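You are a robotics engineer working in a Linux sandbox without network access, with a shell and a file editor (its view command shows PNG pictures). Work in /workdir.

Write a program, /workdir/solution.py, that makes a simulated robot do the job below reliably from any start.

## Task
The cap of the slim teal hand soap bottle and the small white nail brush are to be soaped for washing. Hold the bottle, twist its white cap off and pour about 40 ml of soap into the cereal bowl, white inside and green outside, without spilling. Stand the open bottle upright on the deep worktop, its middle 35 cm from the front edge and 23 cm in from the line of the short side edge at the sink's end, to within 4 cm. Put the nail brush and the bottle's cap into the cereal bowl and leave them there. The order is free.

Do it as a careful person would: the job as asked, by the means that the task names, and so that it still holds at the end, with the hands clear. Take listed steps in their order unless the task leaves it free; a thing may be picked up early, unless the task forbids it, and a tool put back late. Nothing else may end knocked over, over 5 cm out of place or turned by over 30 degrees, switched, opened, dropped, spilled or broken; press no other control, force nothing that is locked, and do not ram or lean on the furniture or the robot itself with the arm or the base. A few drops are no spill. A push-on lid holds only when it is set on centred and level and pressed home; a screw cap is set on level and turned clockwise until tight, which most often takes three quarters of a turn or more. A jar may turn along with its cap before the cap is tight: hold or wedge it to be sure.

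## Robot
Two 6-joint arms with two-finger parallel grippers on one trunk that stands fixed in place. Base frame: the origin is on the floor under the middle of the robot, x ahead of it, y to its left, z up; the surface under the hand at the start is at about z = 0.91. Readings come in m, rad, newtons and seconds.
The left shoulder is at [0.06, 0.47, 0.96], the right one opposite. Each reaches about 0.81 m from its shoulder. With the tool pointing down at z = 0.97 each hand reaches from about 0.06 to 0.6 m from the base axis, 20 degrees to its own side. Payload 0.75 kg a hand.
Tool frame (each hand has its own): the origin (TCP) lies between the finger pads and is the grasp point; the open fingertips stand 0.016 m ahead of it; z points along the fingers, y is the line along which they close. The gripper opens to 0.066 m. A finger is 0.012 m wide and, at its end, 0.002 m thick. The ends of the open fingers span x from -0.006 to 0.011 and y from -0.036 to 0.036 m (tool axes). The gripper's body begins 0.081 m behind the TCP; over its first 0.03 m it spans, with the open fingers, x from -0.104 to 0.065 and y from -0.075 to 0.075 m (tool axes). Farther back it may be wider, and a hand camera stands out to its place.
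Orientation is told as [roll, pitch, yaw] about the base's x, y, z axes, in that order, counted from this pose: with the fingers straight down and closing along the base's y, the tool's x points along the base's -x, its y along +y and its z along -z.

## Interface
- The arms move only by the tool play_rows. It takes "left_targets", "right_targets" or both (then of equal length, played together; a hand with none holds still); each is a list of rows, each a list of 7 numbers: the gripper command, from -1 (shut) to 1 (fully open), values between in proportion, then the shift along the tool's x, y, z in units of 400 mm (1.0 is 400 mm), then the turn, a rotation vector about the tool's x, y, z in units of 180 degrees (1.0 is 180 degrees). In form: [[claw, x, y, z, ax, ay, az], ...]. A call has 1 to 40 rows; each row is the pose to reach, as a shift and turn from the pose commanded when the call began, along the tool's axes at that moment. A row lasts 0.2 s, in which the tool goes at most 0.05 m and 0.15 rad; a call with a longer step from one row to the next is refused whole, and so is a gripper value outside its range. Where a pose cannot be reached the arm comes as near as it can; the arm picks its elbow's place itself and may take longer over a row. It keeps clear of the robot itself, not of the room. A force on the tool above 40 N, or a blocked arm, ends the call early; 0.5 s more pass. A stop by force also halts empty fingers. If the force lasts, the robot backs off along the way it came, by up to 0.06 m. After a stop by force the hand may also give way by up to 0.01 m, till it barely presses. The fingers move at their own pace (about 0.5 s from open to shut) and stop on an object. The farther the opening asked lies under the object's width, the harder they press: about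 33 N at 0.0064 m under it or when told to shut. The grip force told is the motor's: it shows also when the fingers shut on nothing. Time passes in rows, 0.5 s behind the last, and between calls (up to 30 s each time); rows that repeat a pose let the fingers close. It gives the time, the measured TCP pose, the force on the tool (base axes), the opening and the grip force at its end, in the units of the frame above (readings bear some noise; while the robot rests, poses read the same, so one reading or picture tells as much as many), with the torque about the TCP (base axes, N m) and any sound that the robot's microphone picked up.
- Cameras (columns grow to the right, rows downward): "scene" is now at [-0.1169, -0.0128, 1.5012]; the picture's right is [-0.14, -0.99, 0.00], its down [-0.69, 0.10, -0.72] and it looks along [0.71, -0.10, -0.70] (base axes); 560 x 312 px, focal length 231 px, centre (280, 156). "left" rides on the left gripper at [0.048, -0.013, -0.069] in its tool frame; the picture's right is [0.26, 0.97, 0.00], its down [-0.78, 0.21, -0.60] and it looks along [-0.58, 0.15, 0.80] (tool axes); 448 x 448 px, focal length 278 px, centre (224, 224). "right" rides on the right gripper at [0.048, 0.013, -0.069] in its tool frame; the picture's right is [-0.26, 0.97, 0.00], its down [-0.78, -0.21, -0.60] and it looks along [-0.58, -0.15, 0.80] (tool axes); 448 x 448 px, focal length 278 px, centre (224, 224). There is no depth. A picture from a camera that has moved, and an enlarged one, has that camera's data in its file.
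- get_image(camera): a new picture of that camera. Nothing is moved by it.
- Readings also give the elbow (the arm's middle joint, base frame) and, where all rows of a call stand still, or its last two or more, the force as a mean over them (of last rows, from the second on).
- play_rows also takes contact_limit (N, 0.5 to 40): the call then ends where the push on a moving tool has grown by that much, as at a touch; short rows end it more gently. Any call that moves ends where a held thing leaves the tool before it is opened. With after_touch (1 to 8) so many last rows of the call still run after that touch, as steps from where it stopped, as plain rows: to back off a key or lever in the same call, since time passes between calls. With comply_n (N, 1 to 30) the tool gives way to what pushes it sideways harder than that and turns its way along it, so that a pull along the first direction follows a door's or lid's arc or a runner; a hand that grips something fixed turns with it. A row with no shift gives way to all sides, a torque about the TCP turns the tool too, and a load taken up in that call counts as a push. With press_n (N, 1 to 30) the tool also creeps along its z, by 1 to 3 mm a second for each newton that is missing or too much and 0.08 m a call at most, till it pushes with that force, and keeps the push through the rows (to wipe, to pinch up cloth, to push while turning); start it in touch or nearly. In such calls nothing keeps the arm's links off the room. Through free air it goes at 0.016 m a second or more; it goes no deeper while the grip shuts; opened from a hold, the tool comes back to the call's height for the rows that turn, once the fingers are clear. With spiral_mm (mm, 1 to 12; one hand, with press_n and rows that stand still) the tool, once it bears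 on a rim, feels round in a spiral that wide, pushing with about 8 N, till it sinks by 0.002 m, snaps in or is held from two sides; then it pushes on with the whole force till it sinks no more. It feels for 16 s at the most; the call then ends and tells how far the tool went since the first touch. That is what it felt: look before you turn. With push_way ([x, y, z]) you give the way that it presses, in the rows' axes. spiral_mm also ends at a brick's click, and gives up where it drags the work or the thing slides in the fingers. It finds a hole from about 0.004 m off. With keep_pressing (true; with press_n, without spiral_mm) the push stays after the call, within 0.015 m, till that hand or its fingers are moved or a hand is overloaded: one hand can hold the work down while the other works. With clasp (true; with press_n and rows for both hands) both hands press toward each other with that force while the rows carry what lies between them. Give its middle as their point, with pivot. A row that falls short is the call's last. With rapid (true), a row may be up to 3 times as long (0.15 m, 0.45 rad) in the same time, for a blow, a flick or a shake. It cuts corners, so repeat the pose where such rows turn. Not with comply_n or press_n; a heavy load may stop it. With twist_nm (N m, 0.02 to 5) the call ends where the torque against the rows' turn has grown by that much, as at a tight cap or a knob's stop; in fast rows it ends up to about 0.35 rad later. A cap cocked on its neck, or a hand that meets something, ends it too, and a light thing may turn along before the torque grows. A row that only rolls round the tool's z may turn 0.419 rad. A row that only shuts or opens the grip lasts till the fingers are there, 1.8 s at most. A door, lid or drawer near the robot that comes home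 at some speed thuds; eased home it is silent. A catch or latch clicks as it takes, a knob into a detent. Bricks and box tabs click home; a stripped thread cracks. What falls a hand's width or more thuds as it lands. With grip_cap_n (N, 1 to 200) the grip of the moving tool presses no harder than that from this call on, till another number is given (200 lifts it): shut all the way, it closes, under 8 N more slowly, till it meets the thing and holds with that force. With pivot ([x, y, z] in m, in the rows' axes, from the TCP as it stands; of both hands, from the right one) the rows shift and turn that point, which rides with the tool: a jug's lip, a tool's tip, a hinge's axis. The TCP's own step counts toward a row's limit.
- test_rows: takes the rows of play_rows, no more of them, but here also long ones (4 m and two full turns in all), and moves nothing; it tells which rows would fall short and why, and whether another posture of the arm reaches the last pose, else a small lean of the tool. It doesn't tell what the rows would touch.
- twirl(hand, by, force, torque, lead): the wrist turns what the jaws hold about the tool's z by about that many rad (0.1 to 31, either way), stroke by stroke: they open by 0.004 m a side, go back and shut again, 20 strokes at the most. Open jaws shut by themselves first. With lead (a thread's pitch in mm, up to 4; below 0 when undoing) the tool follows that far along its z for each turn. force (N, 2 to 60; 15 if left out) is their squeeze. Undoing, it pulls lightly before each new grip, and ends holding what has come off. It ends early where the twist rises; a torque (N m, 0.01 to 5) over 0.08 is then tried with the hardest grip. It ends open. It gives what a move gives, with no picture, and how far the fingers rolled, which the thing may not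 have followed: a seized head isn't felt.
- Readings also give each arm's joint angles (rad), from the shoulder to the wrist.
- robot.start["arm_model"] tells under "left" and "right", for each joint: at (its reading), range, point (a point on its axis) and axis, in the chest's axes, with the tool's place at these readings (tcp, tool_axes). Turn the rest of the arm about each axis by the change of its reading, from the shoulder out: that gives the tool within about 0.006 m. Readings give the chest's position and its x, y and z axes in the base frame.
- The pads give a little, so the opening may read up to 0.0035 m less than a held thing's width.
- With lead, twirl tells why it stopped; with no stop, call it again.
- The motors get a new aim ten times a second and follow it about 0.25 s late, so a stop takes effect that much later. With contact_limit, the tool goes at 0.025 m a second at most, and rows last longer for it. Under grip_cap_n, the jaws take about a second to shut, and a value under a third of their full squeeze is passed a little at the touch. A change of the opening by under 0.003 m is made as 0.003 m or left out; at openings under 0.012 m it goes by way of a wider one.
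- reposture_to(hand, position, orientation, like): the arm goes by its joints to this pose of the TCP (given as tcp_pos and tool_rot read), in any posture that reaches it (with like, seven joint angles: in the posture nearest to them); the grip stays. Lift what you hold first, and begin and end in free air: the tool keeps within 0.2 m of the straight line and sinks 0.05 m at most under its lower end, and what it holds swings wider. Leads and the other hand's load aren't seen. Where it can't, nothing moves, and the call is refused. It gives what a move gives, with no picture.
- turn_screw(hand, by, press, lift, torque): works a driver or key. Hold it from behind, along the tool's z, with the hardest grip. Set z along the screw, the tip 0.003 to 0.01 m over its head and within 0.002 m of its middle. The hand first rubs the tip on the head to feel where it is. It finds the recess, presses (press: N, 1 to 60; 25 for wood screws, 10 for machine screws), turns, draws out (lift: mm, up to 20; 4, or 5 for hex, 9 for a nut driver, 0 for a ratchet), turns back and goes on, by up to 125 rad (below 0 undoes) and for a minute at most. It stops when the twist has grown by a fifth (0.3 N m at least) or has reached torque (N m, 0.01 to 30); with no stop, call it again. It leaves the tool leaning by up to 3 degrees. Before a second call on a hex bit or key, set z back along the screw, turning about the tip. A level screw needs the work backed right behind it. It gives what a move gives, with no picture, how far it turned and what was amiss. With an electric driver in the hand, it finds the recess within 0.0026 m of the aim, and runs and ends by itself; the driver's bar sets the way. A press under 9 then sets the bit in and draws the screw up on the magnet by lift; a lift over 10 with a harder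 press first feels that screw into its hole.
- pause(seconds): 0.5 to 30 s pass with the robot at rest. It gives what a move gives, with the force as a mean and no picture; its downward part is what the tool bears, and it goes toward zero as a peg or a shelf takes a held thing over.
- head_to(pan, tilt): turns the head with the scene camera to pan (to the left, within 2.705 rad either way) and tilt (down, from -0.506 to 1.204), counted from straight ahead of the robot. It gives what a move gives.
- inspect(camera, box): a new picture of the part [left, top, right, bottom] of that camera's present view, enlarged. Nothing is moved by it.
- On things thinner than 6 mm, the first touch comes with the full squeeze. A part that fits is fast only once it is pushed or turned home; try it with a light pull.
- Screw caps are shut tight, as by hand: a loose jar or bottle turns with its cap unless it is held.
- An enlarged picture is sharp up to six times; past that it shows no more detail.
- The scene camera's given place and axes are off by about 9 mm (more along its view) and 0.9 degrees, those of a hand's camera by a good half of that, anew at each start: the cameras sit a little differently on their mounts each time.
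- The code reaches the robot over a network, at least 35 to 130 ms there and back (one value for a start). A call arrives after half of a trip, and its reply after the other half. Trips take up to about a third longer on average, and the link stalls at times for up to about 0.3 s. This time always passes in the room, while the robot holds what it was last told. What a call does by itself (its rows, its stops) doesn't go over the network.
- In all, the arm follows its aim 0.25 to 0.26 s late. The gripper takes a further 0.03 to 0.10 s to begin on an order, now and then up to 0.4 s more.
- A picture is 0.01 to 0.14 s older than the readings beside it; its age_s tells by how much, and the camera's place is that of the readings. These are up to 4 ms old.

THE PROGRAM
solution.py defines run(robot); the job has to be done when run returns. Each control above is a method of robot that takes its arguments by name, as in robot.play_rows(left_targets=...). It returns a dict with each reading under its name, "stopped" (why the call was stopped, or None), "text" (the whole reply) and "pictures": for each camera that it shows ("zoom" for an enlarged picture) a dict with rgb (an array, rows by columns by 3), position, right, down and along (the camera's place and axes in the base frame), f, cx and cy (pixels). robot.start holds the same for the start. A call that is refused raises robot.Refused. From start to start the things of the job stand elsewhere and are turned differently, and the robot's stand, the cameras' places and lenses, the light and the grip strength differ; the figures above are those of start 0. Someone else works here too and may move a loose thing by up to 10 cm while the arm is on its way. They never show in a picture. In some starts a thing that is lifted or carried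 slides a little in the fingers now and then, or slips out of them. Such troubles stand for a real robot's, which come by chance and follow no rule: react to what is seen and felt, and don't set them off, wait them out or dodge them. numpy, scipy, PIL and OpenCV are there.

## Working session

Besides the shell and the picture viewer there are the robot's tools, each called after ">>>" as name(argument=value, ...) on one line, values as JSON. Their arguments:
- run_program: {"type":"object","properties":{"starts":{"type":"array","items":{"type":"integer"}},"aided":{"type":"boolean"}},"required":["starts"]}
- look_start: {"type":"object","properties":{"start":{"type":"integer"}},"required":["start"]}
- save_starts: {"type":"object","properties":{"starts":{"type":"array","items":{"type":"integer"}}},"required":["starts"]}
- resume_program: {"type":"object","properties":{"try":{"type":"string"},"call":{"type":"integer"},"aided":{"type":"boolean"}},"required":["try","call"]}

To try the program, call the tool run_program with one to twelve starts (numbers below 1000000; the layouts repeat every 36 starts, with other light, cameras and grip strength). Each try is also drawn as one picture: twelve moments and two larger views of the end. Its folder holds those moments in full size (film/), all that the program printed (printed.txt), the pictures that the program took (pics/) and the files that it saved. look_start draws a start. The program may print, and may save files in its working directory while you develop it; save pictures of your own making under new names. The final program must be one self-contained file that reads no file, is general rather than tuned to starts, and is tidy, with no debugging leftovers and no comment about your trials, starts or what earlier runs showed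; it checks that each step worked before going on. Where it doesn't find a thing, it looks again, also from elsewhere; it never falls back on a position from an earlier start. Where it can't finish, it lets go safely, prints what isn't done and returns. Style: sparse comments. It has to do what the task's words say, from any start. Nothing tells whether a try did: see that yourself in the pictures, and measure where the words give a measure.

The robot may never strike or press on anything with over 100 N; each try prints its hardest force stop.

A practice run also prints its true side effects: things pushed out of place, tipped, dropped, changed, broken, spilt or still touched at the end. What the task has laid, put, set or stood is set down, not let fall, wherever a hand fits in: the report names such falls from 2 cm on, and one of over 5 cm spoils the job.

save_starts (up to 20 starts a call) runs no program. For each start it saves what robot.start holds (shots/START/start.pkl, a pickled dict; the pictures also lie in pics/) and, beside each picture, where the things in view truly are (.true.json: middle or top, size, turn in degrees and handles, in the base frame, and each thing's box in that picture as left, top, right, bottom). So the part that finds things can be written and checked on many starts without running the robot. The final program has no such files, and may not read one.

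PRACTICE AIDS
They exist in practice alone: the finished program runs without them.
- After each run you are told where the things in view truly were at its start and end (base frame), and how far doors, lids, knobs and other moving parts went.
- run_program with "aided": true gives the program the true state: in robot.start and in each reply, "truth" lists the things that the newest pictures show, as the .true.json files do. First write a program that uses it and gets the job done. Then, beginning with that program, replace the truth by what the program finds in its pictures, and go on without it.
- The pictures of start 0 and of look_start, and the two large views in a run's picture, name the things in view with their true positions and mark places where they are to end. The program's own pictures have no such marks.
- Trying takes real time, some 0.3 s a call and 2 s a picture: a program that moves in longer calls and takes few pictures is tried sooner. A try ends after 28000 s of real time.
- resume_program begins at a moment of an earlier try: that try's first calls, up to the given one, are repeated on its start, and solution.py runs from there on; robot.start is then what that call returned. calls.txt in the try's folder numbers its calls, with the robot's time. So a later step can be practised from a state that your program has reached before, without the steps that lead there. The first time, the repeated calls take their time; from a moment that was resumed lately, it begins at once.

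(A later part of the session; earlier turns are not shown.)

```bash
cd /workdir; cat src/c_cam* src/d_cal* src/e_things*
```

```text
# ---------------------------------------------------------------- pictures

ENOUGH_SEEN = 0.55


def blur(image, sigma):
    return cv2.GaussianBlur(np.asarray(image, np.float32), (0, 0), sigma)


def sample(image, uv, border=cv2.BORDER_REPLICATE):
    uv = np.asarray(uv, np.float32)
    flat = uv.reshape(-1, 2)
    n = len(flat)
    block = np.resize(np.clip(flat, -9999, 9999), (n // 1024 + 1, 1024, 2))
    out = cv2.remap(image, block, None, cv2.INTER_LINEAR, borderMode=border)
    return out.reshape(-1, *image.shape[2:])[:n].reshape(uv.shape[:-1] + image.shape[2:])


def simplex_search(cost, start, steps, calls=400):
    start, steps = np.asarray(start, float), np.asarray(steps, float)
    corners = np.vstack([np.zeros(len(start)), np.eye(len(start))])
    fit = minimize(lambda x: cost(start + x * steps), corners[0], method="Nelder-Mead",
                   options={"initial_simplex": corners, "xatol": 0.02, "fatol": 1e9, "maxfev": calls})
    return start + fit.x * steps


class View:
    """A picture and the pose of its camera (axes: right, down, along)."""

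    def __init__(self, picture):
        self.rgb = np.asarray(picture["rgb"], np.float32)
        self.f = float(picture["f"])
        self.centre = np.array([picture["cx"], picture["cy"]], float) - 0.5
        U, _, Vt = np.linalg.svd(np.array([picture["right"], picture["down"], picture["along"]], float).T)
        self.pose = Pose(picture["position"], U @ Vt)
        self.size = np.array(self.rgb.shape[1::-1])

    def grade(self, tint):
        """Colour classes, from 0 to 1, judged against the worktop's own colour."""
        c = np.log(blur(self.rgb, 0.7) + 4) - np.log(np.float32(tint) + 4)
        self.light, self.red, self.blue = c[..., 1], c[..., 0] - c[..., 1], c[..., 2] - c[..., 1]
        self.lit = ramp(self.light, -1.1, -0.7)
        self.pale = ramp(self.blue, 0.02, 0.15) * self.lit
        self.teal = ramp(-self.red, 0.09, 0.33) * self.pale
        self.cool = ramp(self.blue - self.red, 0.08, 0.5) * self.lit
        self.bare = ramp(np.abs(self.blue), 0.11, 0.05) * ramp(np.abs(self.red), 0.18, 0.1) * self.lit
        dark = (self.light < -1.15) | (self.light < -0.55) & (self.blue > 0.05) & (np.abs(self.red) < 0.2)
        blobs = ndimage.label(cv2.morphologyEx(np.uint8(dark), cv2.MORPH_OPEN, np.ones((5, 5))))[0]
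        robot = np.isin(blobs, np.concatenate([blobs[0], blobs[-1], blobs[:, 0], blobs[:, -1]])) & (blobs > 0)
        self.clear = 1 - cv2.erode(cv2.dilate(np.float32(robot), np.ones((11, 11))), np.ones((7, 7)))
        self.hues = np.dstack([self.light / 0.6, self.red / 0.4, self.blue / 0.25])
        return self

    def project(self, points):
        c = (np.asarray(points, float) - self.pose.p) @ self.pose.R
        return self.centre + self.f * c[..., :2] / np.maximum(c[..., 2:], 1e-3)

    def rays(self, pixels):
        d = (np.asarray(pixels, float) - self.centre) / self.f
        return np.concatenate([d, np.ones_like(d[..., :1])], -1) @ self.pose.R.T

    def on_level(self, pixels, z):
        d = self.rays(pixels)
        return self.pose.p + d * (z - self.pose.p[2]) / np.minimum(d[..., 2:], -1e-3)

    def shows(self, points, margin=0):
        uv = self.project(points)
        return np.all((uv >= margin) & (uv <= self.size - 1 - margin), -1)

    def pixels_per_metre(self, point):
        return self.f / max((point - self.pose.p) @ self.pose.R[:, 2], 0.02)

    def read(self, image, points):
        return sample(image, self.project(points), cv2.BORDER_CONSTANT)

    def filled(self, image, gap):
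        """The image with its gaps closed, up to that width on the worktop."""
        size = int(gap * self.pixels_per_metre(self.on_level(self.size / 2, TABLE))) | 1
        return cv2.morphologyEx(image, cv2.MORPH_CLOSE, cv2.getStructuringElement(cv2.MORPH_ELLIPSE, (size, size)))

    def mask(self, parts):
        """The pixels that convex parts cover."""
        out = np.zeros(self.rgb.shape[:2], np.uint8)
        for part in parts:
            hull = cv2.convexHull(np.float32(np.clip(self.project(part), -2000, 2000)))
            cv2.fillConvexPoly(out, np.int32(hull * 16), 255, cv2.LINE_8, 4)
        return out

    def outline(self, parts, spacing):
        """Points on the silhouette of convex parts, as weights of their corners, and outward normals."""
        corners = np.vstack(parts)
        uv = self.project(corners)
        rows, normals, first = [], [], 0
        for part in parts:
            loop = first + cv2.convexHull(np.float32(uv[first:first + len(part)]), returnPoints=False).ravel()
            weights, normal = spread(uv, np.append(loop, loop[0]), spacing)
            rows.append(weights)
            normals.append(normal)
            first += len(part)
        rows, normals = np.vstack(rows), np.vstack(normals)
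        outer = sample(self.mask(parts), rows @ uv + 2.5 * normals) < 128
        return rows[outer], normals[outer]


def spread(uv, chain, spacing):
    step = np.diff(uv[chain], axis=0)
    length = np.linalg.norm(step, axis=1) + 1e-9
    run = np.append(0, np.cumsum(length))
    n = int(np.clip(run[-1] / spacing, 6, 200))
    at = (np.arange(n) + 0.5) * run[-1] / n
    k = np.searchsorted(run, at) - 1
    share = (at - run[k]) / length[k]
    weights = np.zeros((n, len(uv)))
    weights[np.arange(n), chain[k]] += 1 - share
    weights[np.arange(n), chain[k + 1]] += share
    return weights, np.stack([step[k, 1], -step[k, 0]], 1) / length[k, None]


def snap(view, evidence, model, start, slack, reaches, clear=None, outline=None):
    """Fits model(x), a list of convex parts, to where the evidence falls off or, if it has channels, changes.

    Returns x and the share of the outline, as far as it is in the clear, that lies on such an edge.
    """
    start, slack = np.asarray(start, float), np.asarray(slack, float)
    x, share = start.copy(), 0.0
    for reach in reaches:
        parts = model(x)
        weights, normal = (outline or view.outline)(parts, 3.0)
        uv = weights @ view.project(np.vstack(parts))
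        seen = np.all((uv > 2) & (uv < view.size - 3), 1)
        if clear is not None:
            seen &= np.minimum(sample(clear, uv + 2 * normal), sample(clear, uv - 2 * normal)) > 0.5
        if seen.sum() < 6:
            return x, 0.0
        weights, normal, uv = weights[seen], normal[seen], uv[seen]
        t = np.arange(-reach - 1.5, reach + 1.6, 0.5)
        profile = sample(evidence, uv[:, None] + t[:, None] * normal[:, None])
        fall, t = profile[:, :-6] - profile[:, 6:], t[3:-3]
        if fall.ndim == 3:
            fall = 0.6 * np.tanh(np.linalg.norm(fall, axis=2) / 0.6)
        best = np.argmax(fall * (1 - 0.4 * (t / reach) ** 2), 1)
        peak = np.maximum(fall[np.arange(len(best)), best], 0)
        near = np.maximum(fall - 0.6 * peak[:, None], 0) * (np.abs(t - t[best][:, None]) <= 2) + 1e-9
        b, strength = (near * t).sum(1) / near.sum(1), ramp(peak, 0.08, 0.35)
        A = np.stack([((weights @ view.project(np.vstack(model(x + d))) - uv) * normal).sum(1) * 100
                      for d in np.diag(slack * 0.01)], 1)
        step = np.zeros(len(x))
        for width in (reach, reach / 2, reach / 3, reach / 3):
            w = 0.3 * strength / (1 + ((b - A @ step) / max(width, 0.8)) ** 2) ** 2
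            step = np.linalg.solve(A.T @ (A * w[:, None]) + np.eye(len(x)), A.T @ (w * b) - (x - start) / slack)
        x = x + step * slack
        share = float(np.sum(strength * (np.abs(b - A @ step) < 1.5)) / max(seen.sum(), ENOUGH_SEEN * len(seen)))
    return x, share


def room_rotation(views, reach):
    """The turn, in base axes, that makes the straight lines in the views plumb, level and square."""
    normals, middles, lengths = [], [], []
    for view in views:
        grey = np.log(blur(view.rgb.mean(2), 0.6) + 12)
        grey = np.clip(128 + 220 * (grey - blur(grey, 12)), 0, 255).astype(np.uint8)
        found = cv2.createLineSegmentDetector().detect(cv2.resize(grey, None, fx=2, fy=2,
                                                                  interpolation=cv2.INTER_CUBIC))[0]
        if found is None:
            continue
        ends = (found.reshape(-1, 2, 2) - 0.5) / 2
        length = np.linalg.norm(ends[:, 0] - ends[:, 1], axis=1)
        rays = view.rays(ends[length > 12])
        normals.append(np.cross(rays[:, 0], rays[:, 1]))
        middles.append(rays.sum(1))
        lengths.append(length[length > 12])
    if not normals:
        return None
    n, m, length = np.vstack(normals), np.vstack(middles), np.concatenate(lengths)
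    n /= np.linalg.norm(n, axis=1)[:, None]
    m /= np.linalg.norm(m, axis=1)[:, None]
    noise = 0.0015 + 0.25 / length ** 1.1

    def misfit(w):
        R = turn_vector(w)
        slant = (n @ R.T) / np.sqrt(1.02 - (m @ R.T) ** 2)
        return np.abs(slant).min(1)

    def cost(w, slack):
        return -np.sum(np.sqrt(length) / (1 + (misfit(w) / (noise + slack)) ** 2))

    steps = np.linspace(-reach, reach, 7)
    starts = sorted(([a, b, c] for a in steps for b in steps for c in steps), key=lambda w: cost(w, reach / 6))
    fits = []
    for w in starts[:4]:
        for slack in (reach / 10, 0.0):
            w = simplex_search(lambda x: cost(x, slack), w, [reach / 10] * 3)
        fits.append(w)
    w = min(fits, key=lambda x: cost(x, 0.0))
    if np.sum(misfit(w) < noise) < 15 or np.abs(w).max() > 1.3 * reach:
        return None
    return turn_vector(w)


FINGER_EDGE = np.array([[-0.0087, 0.0346, -0.006], [-0.0015, 0.0327, 0.016], [0.0083, 0.0327, 0.016],
                        [0.0083, 0.0342, 0.016], [0.0122, 0.0459, -0.006]])


def fit_mount(views, tool):
    """How far a hand's camera sits from its told place, in its own axes, by the open fingers in its views."""
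    greys = [blur(v.rgb.mean(2), 0.7) for v in views]
    dark = np.mean([ramp(g / np.percentile(g, 80), 0.7, 0.2) for g in greys], 0)
    view = views[0]
    edges = [tool.apply(FINGER_EDGE), tool.apply(FINGER_EDGE[::-1] * [1, -1, 1])]

    def model(x):
        return [(view.pose * Pose(x[:3], turn_vector(x[3:])).inv() * view.pose.inv()).apply(e) for e in edges]

    def outline(parts, spacing):
        pieces = [spread(view.project(np.vstack(parts)), np.arange(5) + k, spacing) for k in (0, 5)]
        return np.vstack([p[0] for p in pieces]), np.vstack([p[1] for p in pieces])

    x, share = snap(view, dark, model, np.zeros(6), [0.005] * 6, (40, 24, 12, 6, 3, 2), outline=outline)
    return x[:3] if share > 0.6 else np.zeros(3)


def fit_joint_zeros(hand, shots):
    """Joint offsets and the camera's turn on its mount, by the room's lines in (joint readings, view) pairs."""
    shots = [(q, view.pose.R, room_rotation([view], 0.16)) for q, view in shots]

    def misfit(x):
        out = [x[:6] / [0.03, 0.01, 0.01, 0.04, 0.03, 0.06], x[6:] / 0.008]
        for q, camera, seen in shots:
            if seen is not None:
                error = tool_at(hand, q + x[:6]).R @ tool_at(hand, q).R.T
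                out.append(rot_vector(error @ camera @ turn_vector(x[6:]) @ (seen @ camera).T) / 0.004)
        return np.concatenate(out)

    x = least_squares(misfit, np.zeros(9), loss="soft_l1").x
    return x[:6], turn_vector(x[6:])


# ---------------------------------------------------------------- the things of the job

def ring(a, b, z, power=2.0, n=24):
    t = np.arange(n) * 2 * np.pi / n
    c, s = np.cos(t), np.sin(t)
    return np.stack([a * np.sign(c) * np.abs(c) ** (2 / power),
                     b * np.sign(s) * np.abs(s) ** (2 / power), np.full(n, z)], 1)


# Half width, half thickness and height of the bottle's sections.
BOTTLE_SECTIONS = [(0.0263, 0.0138, 0.0), (0.0298, 0.017, 0.008), (0.0272, 0.016, 0.05),
                   (0.0226, 0.0134, 0.1), (0.0249, 0.0138, 0.132), (0.0145, 0.0129, 0.146)]
BOTTLE_RINGS = [ring(*section, 3.0) for section in BOTTLE_SECTIONS]
BOTTLE_PARTS = [np.vstack(BOTTLE_RINGS[a:b]) for a, b in ((0, 3), (2, 4), (3, 5), (4, 6))]
BOTTLE_BALLS = [(x, 0, z, 0.016) for x in (-0.013, 0.013) for z in np.linspace(0.016, 0.128, 7)]
BOTTLE_BALLS += [(0, 0, 0.151, 0.015)]
NECK = np.vstack([ring(0.0115, 0.0115, z) for z in (0.146, 0.162)])
LIP = np.array([0.0, 0.0, 0.162])

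CAP_RADIUS, CAP_HEIGHT, CAP_SEAT = 0.0135, 0.015, Pose([0, 0, 0.15])
CAP_SHELL = np.vstack([ring(CAP_RADIUS, CAP_RADIUS, z) for z in (0, CAP_HEIGHT)])
CAP_BALLS = [(x, y, 0.0075, 0.0075) for x, y, _ in ring(0.008, 0.008, 0, n=6)]

BRUSH_BACK = np.vstack([ring(0.036, 0.014, 0.012, 8), ring(0.036, 0.014, 0.019, 8), ring(0.0297, 0.0107, 0.0347, 5)])
BRISTLES = np.vstack([ring(0.033, 0.012, z, 8) for z in (0.001, 0.012)])
BRUSH_BALLS = [(x, 0, z, 0.014) for x in (-0.024, -0.008, 0.008, 0.024) for z in (0.014, 0.024)]
FALLEN_BRUSH = np.vstack([ring(0.035, 0.011, z, 5) for z in (0.003, 0.028)])
FALLEN_BRUSH_BALLS = [(x, y, 0.014, 0.014) for x in (-0.024, -0.008, 0.008, 0.024) for y in (-0.005, 0.005)]

# Radius and height along the inside of the bowl, and the millilitres up to there.
WALL_HEIGHT = np.linspace(0.0075, 0.067, 60)
WALL_RADIUS = np.interp(WALL_HEIGHT, [0.0075, 0.0107, 0.0151, 0.0187, 0.0235, 0.0272, 0.043, 0.058, 0.067],
                        [0.03, 0.034, 0.0379, 0.0425, 0.049, 0.0522, 0.0635, 0.0705, 0.0732])
WALL_ML = 3 + 1e6 * np.append(0, np.cumsum(np.pi * WALL_RADIUS[1:] * WALL_RADIUS[:-1] * np.diff(WALL_HEIGHT)))
RIM_RADIUS, RIM_HEIGHT = WALL_RADIUS[-1], WALL_HEIGHT[-1]
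RIM = ring(RIM_RADIUS, RIM_RADIUS, RIM_HEIGHT, n=48)

# The tool's pose on a thing before the jaws shut, and the thing's pose in the tool after it.
Grasp = namedtuple("Grasp", "kind tool hold liking")


def grasps(height, pitch, yaws, skews=(0.0,), liking=0.0, beyond=0.0):
    """Grasps at a height, and so far beyond the thing's middle; skewed fingers turn it into line as they shut."""
    places = [height * UP + beyond * heading(yaw) for yaw in yaws]
    return [Grasp((height, pitch, beyond), Pose(place, tool_axes(yaw + skew, pitch)),
                  Pose(place, tool_axes(yaw, pitch)).inv(), liking - 0.6 * abs(skew))
            for yaw, place in zip(yaws, places) for skew in skews]


def low_grasps(tips, yaws, slants=(0.0, -0.25, 0.25, -0.5, 0.5, -0.7, 0.7), off_middle=0.0):
    """From above, at several slants, with the fingertips so high over the worktop."""
    return [g for slant in slants
            for g in grasps(tips + 0.016 * np.cos(slant) + 0.006 * abs(np.sin(slant)), np.pi / 2 + slant, yaws,
                            liking=-0.25 * abs(slant) - 8 * off_middle, beyond=np.sign(slant) * off_middle)]


ENDS, ALL_ROUND, SKEWS = (0.0, np.pi), np.arange(16) * np.pi / 8, (0.0, -0.13, 0.13, -0.26, 0.26)
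HALF_TURN = np.arange(12) * np.pi / 12
POURING_GRASPS = grasps(0.083, 0.25, ENDS, SKEWS) + grasps(0.087, 0.33, ENDS, SKEWS, -0.1)
BODY_GRASPS = POURING_GRASPS + [g for height, pitch in ((0.1, 0.6), (0.122, 0.3), (0.122, 0.55), (0.124, 0.85))
                                for g in grasps(height, pitch, ENDS, SKEWS, -0.15)]
LIFTING_GRASPS = BODY_GRASPS + [g for pitch in (0.35, 0.7) for g in grasps(0.158, pitch, ALL_ROUND, liking=-0.5)]


class Thing:
    """A shape for the eyes, balls for the planner, and where it is: standing free or in a hand."""
    balls, grasps, yaws, leans = [], [], [0.0], [0.0]
    opening, loose_opening, back, lift = 0.054, 0.036, 0.07, 0.04
    pose = hand = hold = held_by = held_width = sunk_at = None
    astray = fallen = False

    def __init__(self):
        self.tries = Counter()

    @property
    def middle(self):
        return np.vstack(self.parts).mean(0)

    @property
    def height(self):
        return np.vstack(self.parts)[:, 2].max()

    def parts_at(self, pose):
        return [pose.apply(part) for part in self.parts]

    def balls_at(self, pose):
        balls = np.array(self.balls, float).reshape(-1, 4)
        return pose.apply(balls[:, :3]), balls[:, 3]

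    def seen_at(self, pose):
        """Takes a new pose, keeping to the old yaw as far as the shape's symmetry allows."""
        old = self.pose.yaw() if self.pose else 0.0
        self.pose = standing(*pose.p[:2], old + (wrap(pose.yaw() - old, np.pi) if len(self.yaws) > 1 else 0.0))
        self.astray = False

    def taken(self, hand, hold, kind, width):
        self.hand, self.hold, self.held_by, self.held_width = hand, hold, kind, width
        self.tries.clear()

    def fall(self):
        self.astray = self.fallen = True

    def evidence(self, view):
        return view.pale

    def edges(self, view):
        return view.hues

    def marked(self, view, pose):
        """Whether the thing's own mark shows at that pose; None where it has none to show."""


class Bottle(Thing):
    name, balls, grasps, yaws = "bottle", BOTTLE_BALLS, LIFTING_GRASPS, HALF_TURN
    parts = BOTTLE_PARTS + [CAP_SEAT.apply(CAP_SHELL)]
    opening, back, lift, radius = FULL_OPENING, 0.085, 0.06, 0.03
    capped = True

    def lose_cap(self):
        self.capped, self.parts, self.grasps = False, BOTTLE_PARTS + [NECK], BODY_GRASPS

    def evidence(self, view):
        return view.cool if view.close else 0.7 * view.pale + 0.3 * view.cool

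    def edges(self, view):
        return view.hues if view.close else self.evidence(view)

    def marked(self, view, pose):
        """The teal soap, while there is enough of it to show round the label."""
        if self.capped:
            return view.read(view.cool, pose.apply(np.linspace(0.005, 0.1, 20)[:, None] * UP)).max() > 0.4


class Cap(Thing):
    name, parts, balls, radius = "cap", [CAP_SHELL], CAP_BALLS, 0.014
    grasps, leans, footprint = low_grasps(0.004, ALL_ROUND), (0.0, -0.3, 0.3), 0.00057


class Brush(Thing):
    name, parts, balls, radius = "nail brush", [BRUSH_BACK], BRUSH_BALLS, 0.037
    grasps = low_grasps(0.009, ENDS) + low_grasps(0.009, ENDS, (-0.45, 0.45, -0.75, 0.75), 0.017)
    yaws, footprint = HALF_TURN, 0.0018

    def fall(self):
        """On its flank it shows as a thin loop, with the bristles on either side of it."""
        super().fall()
        self.parts, self.balls = [FALLEN_BRUSH], FALLEN_BRUSH_BALLS
        self.opening, self.loose_opening = FULL_OPENING, 0.046

    def evidence(self, view):
        return view.filled(view.pale, 0.013) if self.fallen else view.pale

    def marked(self, view, pose):
        """The dark bristles under its back, unless it is seen from straight above."""
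        band = view.mask([pose.apply(BRISTLES)]) > view.mask([pose.apply(BRUSH_BACK)])
        if not self.fallen and band.sum() > (0.009 * view.pixels_per_metre(pose.p)) ** 2:
            return (view.clear * (view.light < -0.85))[band].mean() > 0.15


class Bowl(Thing):
    name, parts, radius = "bowl", [RIM], 0.076

    def edges(self, view):
        return view.pale
```

```bash
cd /workdir; cat src/f_find* src/g_room*
```

```text
# ---------------------------------------------------------------- finding

# The stretch of worktop, from its corner, that is searched and worked on.
WORK_DEPTH, WORK_WIDTH = 0.46, 0.58
UNSEEN = 0.3


def grid(low, high, step):
    """Points on the worktop's level that cover a rectangle, by rows of x and columns of y."""
    x, y = np.meshgrid(*[np.arange(low[k], high[k] + step / 2, step) for k in (0, 1)], indexing="ij")
    return np.stack([x, y, np.full_like(x, TABLE)], -1)


def best_fit(view, clear, thing, poses, shifts, step):
    """A score and the pose, among these and their shifts, whose silhouette has evidence within and none around."""
    best, middle = (-1.0, poses[0]), poses[0].apply(thing.middle)
    if not view.shows(middle, -view.size[0] / 3):
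        return best
    scale = view.pixels_per_metre(middle)
    layers = blur(np.dstack([(thing.evidence(view) - UNSEEN) * clear, clear]), max(0.4 * step * scale, 0.5))
    for pose in poses:
        parts = thing.parts_at(pose)
        weights, normal = view.outline(parts, 0.008 * scale)
        edge, outward = weights @ np.vstack(parts), normal @ view.pose.R[:, :2].T
        means = [view.read(layers, np.vstack([edge + gap * outward for gap in gaps]) + shifts[:, None]).mean(1)
                 for gaps in ((-0.004, -0.008), (0.005, 0.011))]
        inner, outer = [UNSEEN + mean[:, 0] / np.maximum(mean[:, 1], ENOUGH_SEEN) for mean in means]
        score = (inner - 1.5 * outer) * (0.85 + 0.15 * means[0][:, 1])
        k = np.argmax(score)
        if score[k] > best[0]:
            best = float(score[k]), pose.shifted(shifts[k])
    return best


def search(view, clear, thing, centre, reach, step, yaws):
    """The same for standing poses within reach of a place."""
    shifts = grid([-reach] * 2, [reach] * 2, step).reshape(-1, 3) * [1, 1, 0]
    return best_fit(view, clear, thing, [standing(*centre[:2], yaw) for yaw in yaws], shifts, step)


def fit_held(view, clear, thing, tool):
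    """The pose in the tool of a thing that may have slid between the fingers, and how sure the fit is."""
    def slid(hold, x):
        return Pose([x[0], 0.0, x[1]], turn(Y, x[2])) * hold

    along, out = choices(np.arange(-0.024, 0.061, 0.004), np.arange(-0.028, 0.029, 0.004))
    poses = [tool * slid(thing.hold, [0, 0, angle]) for angle in np.arange(-5, 6) * 0.07]
    score, pose = best_fit(view, clear, thing, poses, np.column_stack([along, 0 * along, out]) @ tool.R.T, 0.004)
    rough, scale = tool.inv() * pose, view.pixels_per_metre(tool.p)
    x, share = snap(view, thing.edges(view), lambda x: thing.parts_at(tool * slid(rough, x)), np.zeros(3),
                    [0.006, 0.006, 0.06], [max(r * scale, 2.0) for r in (0.005, 0.003, 0.002)], clear)
    return slid(rough, x), score * share


def fit_standing(view, thing, *guesses):
    """The standing pose whose outline lies best on the edges in the view, and the share of it that does."""
    scale = view.pixels_per_metre(guesses[0].p + thing.middle)
    reaches = [max(r * scale, 2.0) for r in (0.006, 0.004, 0.002, 0.0015)]
    turns, slack = ((0.0, -0.25, 0.25), 0.2) if len(thing.yaws) > 1 else ((0.0,), 1e-4)
    edges = thing.edges(view)
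    fits = [snap(view, edges, lambda x: thing.parts_at(standing(*x)), [*pose.p[:2], pose.yaw() + t, 0.0],
                 [0.01, 0.01, slack, 0.002], reaches, view.clear) for pose in guesses for t in turns]
    x, share = max(fits, key=lambda fit: fit[1])
    return standing(*x[:3]), share


def fit_rim(view, bowl):
    """The bowl's pose with the height left free, and the share of the rim that lies on an edge."""
    reaches = [max(r * view.pixels_per_metre(bowl.p), 2.0) for r in (0.012, 0.006, 0.004, 0.002, 0.0015)]
    place, share = snap(view, view.pale, lambda x: [RIM + x], bowl.p, [0.012] * 3, reaches, view.clear)
    return Pose(place), share


def worktop_tint(view):
    """The commonest colour on the worktop's level in front of the robot, or None where too little shows."""
    points = grid((0.3, -0.3), (0.65, 0.5), 0.01).reshape(-1, 3)
    colours = np.log(view.read(blur(view.rgb, 1.5), points) + 4)
    colours = colours[view.shows(points, 4) & (colours[:, 1] > np.log(45))]
    if len(colours) < 200:
        return None
    traits = np.column_stack([colours[:, 1] / 0.25, (colours[:, ::2] - colours[:, 1:2]) / 0.05])
    near = cdist(traits[::8], traits) < 1
    return np.exp(np.median(colours[near[near.sum(1).argmax()]], 0)) - 4


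def find_corner(view):
    """The worktop's front corner at the sink's end, where it stands out against the wooden fronts, or None."""
    step, rounded_edge = 0.002, 0.023
    points = grid((0.1, -0.7), (0.65, 0.6), step)
    bare, wood = view.read(view.bare, points), view.read(ramp(view.red, 0.15, 0.35), points)

    def strip(image, x0, x1, y0, y1):
        size = [int(round(d / step)) for d in (x1 - x0, y1 - y0)]
        return ndimage.shift(ndimage.uniform_filter(image, size, mode="constant"),
                             (-(x0 + x1) / 2 / step, -(y0 + y1) / 2 / step), order=1)

    contrast = bare - wood
    front = strip(contrast, 0, 0.016, 0.02, 0.3) - strip(contrast, -0.016, 0, 0.02, 0.3)
    side = strip(contrast, 0.02, 0.17, 0, 0.012) - strip(contrast, 0.02, 0.17, -0.012, 0)
    score = np.sqrt(np.maximum(front, 0) * np.maximum(side, 0)) * ramp(strip(bare, -0.01, 0.12, -0.1, -0.03), 0.6, 0.2)
    k = np.unravel_index(np.argmax(score), score.shape)
    return points[k] + rounded_edge * X if score[k] > 0.6 else None


def soap_in_bowl(view, bowl, hidden):
    """Millilitres by how far the puddle climbs the bowl's wall; None where too little of it shows."""
    opening = cv2.erode(view.mask([bowl.apply(RIM)]), np.ones((5, 5))) > 0
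    clear = np.float32(opening & ~hidden) * view.clear
    floor = bowl.apply(np.vstack([ring(r, r, 0.011, n=int(r * 2000)) for r in np.arange(1, 11) * 0.003]))
    floor = floor[view.read(clear, floor) > 0.9]
    if len(floor) < 50:
        return None
    soap = ramp(-view.red / max(np.percentile(view.read(-view.red, floor), 70), 0.45), 0.3, 0.7)
    covered = float(view.read(soap, floor).mean())
    if covered < 0.85:
        return 15.0 * covered
    ml = np.arange(13.5, 100)
    levels = zip(np.interp(ml, WALL_ML, WALL_RADIUS), np.interp(ml, WALL_ML, WALL_HEIGHT))
    wall = bowl.apply(np.vstack([ring(r, r, z, n=48) for r, z in levels]))
    seen = view.read(clear, wall).reshape(len(ml), -1).min(0) > 0.9
    climbed = view.read(soap, wall).reshape(len(ml), -1).sum(0)[seen]
    return 13.0 + float(np.median(climbed)) if len(climbed) > 5 else None


def lies_in_soap(view, bowl, thing):
    """Whether something of the thing's size breaks the puddle's surface near where it was let go."""
    soap = (view.teal > 0.5) & (view.mask([bowl.apply(RIM)]) > 0)
    if not soap.any():
        return False
    puddle = cv2.fillConvexPoly(np.zeros_like(view.teal), cv2.convexHull(cv2.findNonZero(np.uint8(soap))), 1.0)
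    middle, reach = thing.sunk_at.apply(thing.middle), thing.radius + 0.02
    points = grid(middle - reach, middle + reach, 0.002) + 0.02 * UP
    return view.read(puddle * view.clear * ~soap, points).sum() * 0.002 ** 2 > 0.4 * thing.footprint


class Eyes:
    """The three cameras, with their mounting errors taken out."""

    def __init__(self, body):
        self.body = body
        self.mount = {camera: Pose(np.zeros(3)) for camera in ("scene", *HANDS)}
        self.tint, self.whole = {}, None

    def raw(self, camera):
        return View(self.body.call("get_image", camera=camera)["pictures"][camera])

    def placed(self, camera, view):
        view.pose, view.close = view.pose * self.mount[camera], camera in HANDS
        if view.close:
            view.pose = self.body.arms[camera].error() * view.pose
        if self.tint.get(camera) is None:
            self.tint[camera] = worktop_tint(view)
        tints = [self.tint[c] for c in (camera, *self.tint) if self.tint[c] is not None]
        if not tints:
            raise Trouble("the worktop isn't in view")
        return view.grade(tints[0])

    def look(self, camera):
        return self.placed(camera, self.raw(camera))

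    def face(self, pan, tilt):
        """Turns the head and squares its camera with the room's lines."""
        self.body.call("head_to", pan=pan, tilt=tilt)
        view = self.raw("scene")
        fix = room_rotation([view], 0.04)
        if fix is not None:
            self.mount["scene"] = Pose(self.mount["scene"].p, view.pose.R.T @ fix @ view.pose.R)
        self.whole = self.placed("scene", view)
        return self.whole

    def shift_head(self, d):
        self.mount["scene"] = self.mount["scene"].shifted(self.mount["scene"].R @ self.whole.pose.R.T @ d)
        self.whole.pose = self.whole.pose.shifted(d)

    def zoom(self, point, width):
        """An enlarged picture from the head, about width metres across at the point."""
        size = self.whole.size
        half = size / 2 * np.clip(width * self.whole.pixels_per_metre(point) / size[0], 1 / 6, 0.99)
        middle = np.clip(self.whole.project(point), half, size - half)
        reply = self.body.call("inspect", camera="scene", box=[*(middle - half).tolist(), *(middle + half).tolist()])
        return self.placed("scene", View(reply["pictures"]["zoom"]))


def fit_cap(view, seat, reach):
    """How far the cap's top is from where that pose puts it, and the share of its edge that shows."""
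    disc = seat.apply(ring(CAP_RADIUS - 0.0004, CAP_RADIUS - 0.0004, CAP_HEIGHT))
    top = disc.mean(0)
    scale = view.pixels_per_metre(top)
    hues = blur(view.hues, 0.0004 * scale)
    steps = np.arange(-reach, reach + 1e-4, 0.001)
    across, down, depth = choices(steps, steps, (-0.4 * reach, 0.0, 0.4 * reach))
    shifts = np.column_stack([across, down]) @ view.pose.R[:, :2].T + depth[:, None] * unit(top - view.pose.p)
    core, inner, outer = [view.read(hues, top + size * (disc - top) + shifts[:, None]) for size in (0.4, 0.88, 1.12)]
    edge = np.tanh(np.linalg.norm(inner - outer, axis=2) / 0.3) - np.tanh(np.linalg.norm(inner - core, axis=2) / 0.3)
    neutral = view.read(ramp(view.blue, 0.0, 0.1) * (1 - view.teal) * view.clear, top + 0.7 * (disc - top) + shifts[:, None])
    score = edge.mean(1) + 0.5 * neutral.mean(1) - 4 * np.linalg.norm(shifts, axis=1)
    return snap(view, 1.5 * view.hues, lambda x: [disc + x], shifts[np.argmax(score)], [0.012] * 3,
                [max(r * scale, 2.0) for r in (0.002, 0.0012, 0.001)])


# ---------------------------------------------------------------- keeping clear

Way = namedtuple("Way", "score hand joints poses")
PARK = np.array([0.0, -0.5, 1.75, 0.0, 1.6, 0.0])
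FOREARM_SHARES, FOREARM_RADII = np.array([0.0, 0.16, 0.33, 0.5, 0.7, 0.9]), [0.05, 0.055, 0.055, 0.04, 0.035, 0.035]
BOWL_SECTION = np.vstack([np.linspace((0, WALL_HEIGHT[0]), (WALL_RADIUS[0], WALL_HEIGHT[0]), 10),
                          np.column_stack([WALL_RADIUS + 0.001, WALL_HEIGHT])[::-3]])
CELL = 0.004
SLIDE = 0.02


def hand_balls(hand, opening):
    """Balls (x, y, z, radius) that fill a hand, in its tool frame. The fingertips may pass closer than the rest."""
    finger = [(0.002, 0.001, 0.012, -0.006), (0.002, 0.002, -0.004, 0.002)]
    finger += [(k * x, y, z, r) for k in (-1, 1) for x, y, z, r in
               ((0.008, 0.006, -0.025, 0.008), (0.014, 0.012, -0.05, 0.014), (0.012, 0.02, -0.072, 0.018))]
    fingers = [(x, k * (opening / 2 + y), z, r) for k in (-1, 1) for x, y, z, r in finger]
    rail = [(x, y, -0.096, 0.019) for x in (-0.014, 0.014) for y in (-0.058, -0.02, 0.02, 0.058)]
    camera = [(0.05, -0.013 * SIDE[hand], -0.078, 0.017)]
    motor = [(-0.055, 0, -0.115, 0.022), (-0.09, -0.008, -0.112, 0.025), (-0.09, 0.008, -0.112, 0.025)]
    return np.array(fingers + rail + camera + motor + [(0, 0, z, 0.035) for z in (-0.13, -0.165)])


def arm_balls(hand, q, opening, load=None):
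    """Centres, for each row of joint angles, and radii of the balls of an arm and of what it holds."""
    elbow, wrist, tool = arm_points(hand, np.atleast_2d(q))
    own = hand_balls(hand, opening)
    if load:
        own = np.vstack([own, np.column_stack(load[0].balls_at(load[1]))])
    forearm = wrist[:, None] + FOREARM_SHARES[:, None] * (elbow - wrist)[:, None]
    return np.concatenate([tool.apply(own[:, :3]), forearm], 1), np.append(own[:, 3], FOREARM_RADII)


def ball_gap(balls, others):
    """For each row of balls, the least distance from the others."""
    centres, radii = balls
    gaps = cdist(centres.reshape(-1, 3), others[0].reshape(-1, 3)) - others[1]
    return (gaps.min(1).reshape(centres.shape[:-1]) - radii).min(-1)


def ease(margin, gap=1.0):
    """From 0 (won't do) to 1 (ample room for the joints and round the hand)."""
    return np.minimum(ramp(margin, 0.1, 0.35), ramp(gap, 0.004, 0.025))


class Room:
    """What the arms have to keep clear of."""

    def __init__(self, arms, bowl, loose):
        self.arms, self.bowl, self.loose = arms, bowl, loose
        self.corner, self.bare, self.layers = None, None, []

    def chart(self, view, corner):
        """Whatever isn't bare worktop or a thing of the job is clutter: low where the work is, taller around it."""
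        self.corner = corner
        points = grid(corner - 0.1, corner + [0.8, 1.3, 0], CELL)
        x, y, _ = np.moveaxis(points - corner, -1, 0)
        known = [part for thing in self.loose if thing.pose for part in thing.parts_at(thing.pose) +
                 [thing.pose.apply(ring(thing.radius, thing.radius, 0))]]
        if self.bowl.pose:
            known.append(self.bowl.pose.apply(np.vstack([RIM, ring(0.07, 0.07, 0.01)])))
        free = np.maximum(view.bare, cv2.dilate(view.mask(known), np.ones((9, 9))) / np.float32(255))
        used = ndimage.binary_opening((view.read(free, points) < 0.5) & (x > 0.02) & (y > 0.02), np.ones((3, 3)))
        bulky = ndimage.binary_opening(used & (view.read(view.pale, points) < 0.3), np.ones((4, 4)))
        bulky |= ndimage.binary_erosion(ndimage.binary_fill_holes(used), np.ones((17, 17)))
        heights = {0.05: bulky, 0.11: used & (y > WORK_WIDTH + 0.03), 0.27: used & (x > WORK_DEPTH + 0.04) | (x > 0.6)}
        self.layers = [(top, np.float32(ndimage.distance_transform_edt(~cells) * CELL))
                       for top, cells in heights.items() if cells.any()]
        self.bare = np.float32(ndimage.distance_transform_edt(~used & (x > 0) & (y > 0)) * CELL)

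    def cells(self, image, points):
        return sample(image, (points - self.corner + 0.1)[..., 1::-1] / CELL)

    def load(self, hand):
        return next(((thing, thing.hold) for thing in self.loose if thing.hand == hand), None)

    def present(self, hand):
        arm = self.arms[hand]
        return arm_balls(hand, arm.aim, arm.width(), self.load(hand))

    def standing_things(self, but=None):
        return [thing for thing in self.loose if thing.pose and not thing.hand and thing is not but]

    def on_worktop(self, but=None):
        """The same, and the bowl."""
        return [self.bowl] * bool(self.bowl.pose and self.bowl is not but) + self.standing_things(but)

    def whereabouts(self, thing):
        return self.arms[thing.hand].pose() * thing.hold if thing.hand else thing.pose

    def could_meet(self, hand, path, thing):
        """For each row of joint angles, whether the thing could be in the arm's way if someone had moved it."""
        centres, radii = arm_balls(hand, path, FULL_OPENING, self.load(hand))
        near = np.linalg.norm((centres - thing.pose.p)[..., :2], axis=-1) - radii < thing.radius + 0.11
        return (near & (centres[..., 2] - radii < TABLE + thing.height + 0.02)).any(-1)

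    def gap(self, balls, but=None):
        """For each row of balls, the least distance from the worktop and what stands on it."""
        points, radii = balls
        height = points[..., 2] - TABLE
        gaps = height
        for top, distance in self.layers:
            gaps = np.minimum(gaps, np.hypot(self.cells(distance, points), np.maximum(height - top, 0)))
        if self.bowl.pose:
            section = np.stack([np.linalg.norm((points - self.bowl.pose.p)[..., :2], axis=-1), height], -1)
            gaps = np.minimum(gaps, cdist(section.reshape(-1, 2), BOWL_SECTION).min(1).reshape(gaps.shape))
        things = [ball_gap(balls, thing.balls_at(thing.pose)) for thing in self.standing_things(but)]
        return np.min([(gaps - radii).min(-1), *things], 0)

    def elbow_room(self, thing, places):
        """How far a thing at these places would stand from the other things of the job."""
        gaps = [np.linalg.norm((places - t.pose.p)[..., :2], axis=-1) - t.radius for t in self.on_worktop(thing)]
        return np.min([np.ones(len(places)), *gaps], 0) - thing.radius

    def rate(self, hand, poses, opening, but=None, load=None, spare=None):
        """The way through an array of tool poses, or None; spare(balls) may tell of one more gap."""
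        tracks = [q for q in (track(hand, poses, bend) for bend in (1, -1)) if q is not None]
        if not tracks:
            return None
        q = max(tracks, key=lambda q: ease(joint_margin(q).min()) + 0.1 * (q[0, 4] * self.arms[hand].aim[4] > 0))
        balls = arm_balls(hand, q, opening, load)
        score = float(ease(joint_margin(q).min(), min(self.gap(balls, but).min(), spare(balls).min() if spare else 1.0)))
        return Way(score, hand, q, poses) if score > 0 else None

    def best_way(self, hand, ends, likings, judge, opening, but=None):
        """The best of the ways that judge(end) finds for an array of tool poses, or None."""
        q = [solve_arm(hand, ends, bend) for bend in (1, -1)]
        q = np.where((joint_margin(q[0]) > joint_margin(q[1]))[:, None], *q)
        bounds = np.where(ease(joint_margin(q)) > 0, ease(joint_margin(q)) + likings, -np.inf)
        order = np.argsort(-bounds)[:np.isfinite(bounds).sum()]
        best, floor, judged = None, -np.inf, 0
        for batch in np.split(order, np.arange(300, len(order), 300)):
            if not len(batch) or bounds[batch[0]] <= floor or judged > 300:
                break
            room = ease(joint_margin(q[batch]), self.gap(arm_balls(hand, q[batch], opening), but))
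            for bound, k in sorted(zip((room + likings[batch])[room > 0], batch[room > 0]), reverse=True):
                if bound > floor:
                    way, judged = judge(ends[k]), judged + 1
                    if way and way.score + likings[k] > floor:
                        best = way._replace(score=way.score + likings[k])
                        floor = best.score + 0.02
        return best

    def route(self, hand, goal):
        """Rows of joint angles that lead to the goal, with the bottle kept fairly upright, or None."""
        arm, load, other = self.arms[hand], self.load(hand), self.present(OTHER[hand])
        bottle = load and isinstance(load[0], Bottle)
        most_tilt = np.pi if not bottle else 1.0 if load[0].capped else 0.55

        def gap(q):
            balls = arm_balls(hand, q, max(arm.width(), arm.opening()), load)
            gaps = [self.gap(balls), ball_gap(balls, other)]
            if bottle:
                gaps.append(self.gap(load[0].balls_at((tool_at(hand, np.atleast_2d(q)) * load[1]).shifted(-SLIDE * UP))))
            return np.min(gaps)

        def tilt(q):
            return np.arccos(np.clip((tool_at(hand, q) * load[1]).R[..., 2, 2], -1, 1)).max() if load else 0.0

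        ends = [tool_at(hand, q) for q in (arm.aim, goal)]
        halfway = through(ends, 0.15, 0.7, WRIST)
        poses = [pose.shifted(up * UP + back * unit((SHOULDER[hand] - pose.p) * [1, 1, 0]))
                 for pose in ends + [halfway[k] for k in range(1, len(halfway.p) - 1)]
                 for up, back in ((0, 0), (0.05, 0), (0.11, 0), (0.18, 0), (0.03, 0.08), (0.11, 0.08), (0.2, 0.14))]
        stops = [q for pose in poses for q in (solve_arm(hand, pose, 1), solve_arm(hand, pose, -1))]
        stops += [np.array([q[0], -0.2, 0.2 + np.arccos(0.999 * end.R[2, 2]), q[3], np.copysign(0.2, q[4]), -q[3]])
                  for q, end in zip((arm.aim, goal), ends)]
        stops = np.array([arm.aim, goal, PARK] + [q for q in stops if joint_margin(q) > 0.09])
        gaps = [min(gap(arm.aim) - 0.003, 0.03), min(gap(goal) - 0.003, 0.03)] + [0.03] * (len(stops) - 2)
        tilts = [max(tilt(q) + 0.05, most_tilt) for q in stops[:2]] + [most_tilt] * (len(stops) - 2)
        usable = [0, 1] + [k for k in range(2, len(stops)) if tilt(stops[k]) < most_tilt and gap(stops[k]) > 0.03]
        queue, reached = [(0.0, [0])], set()
        while queue:
            cost, path = heapq.heappop(queue)
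            k = path[-1]
            if k in reached:
                continue
            if k:
                line = joint_line(stops[path[-2]], stops[k], 0.04)
                if tilt(line) > max(tilts[path[-2]], tilts[k]) or gap(line) < min(gaps[path[-2]], gaps[k]):
                    continue
            if k == 1:
                legs = zip(stops[path], stops[path[1:]])
                return np.vstack([joint_line(a, b, 0.05 if bottle else 0.08)[1:] for a, b in legs])
            reached.add(k)
            for j in set(usable) - reached:
                length = np.linalg.norm((stops[j] - stops[k]) * [1, 1, 0.7, 0.3, 0.4, 0.2])
                heapq.heappush(queue, (cost + 0.1 + length, path + [j]))
```

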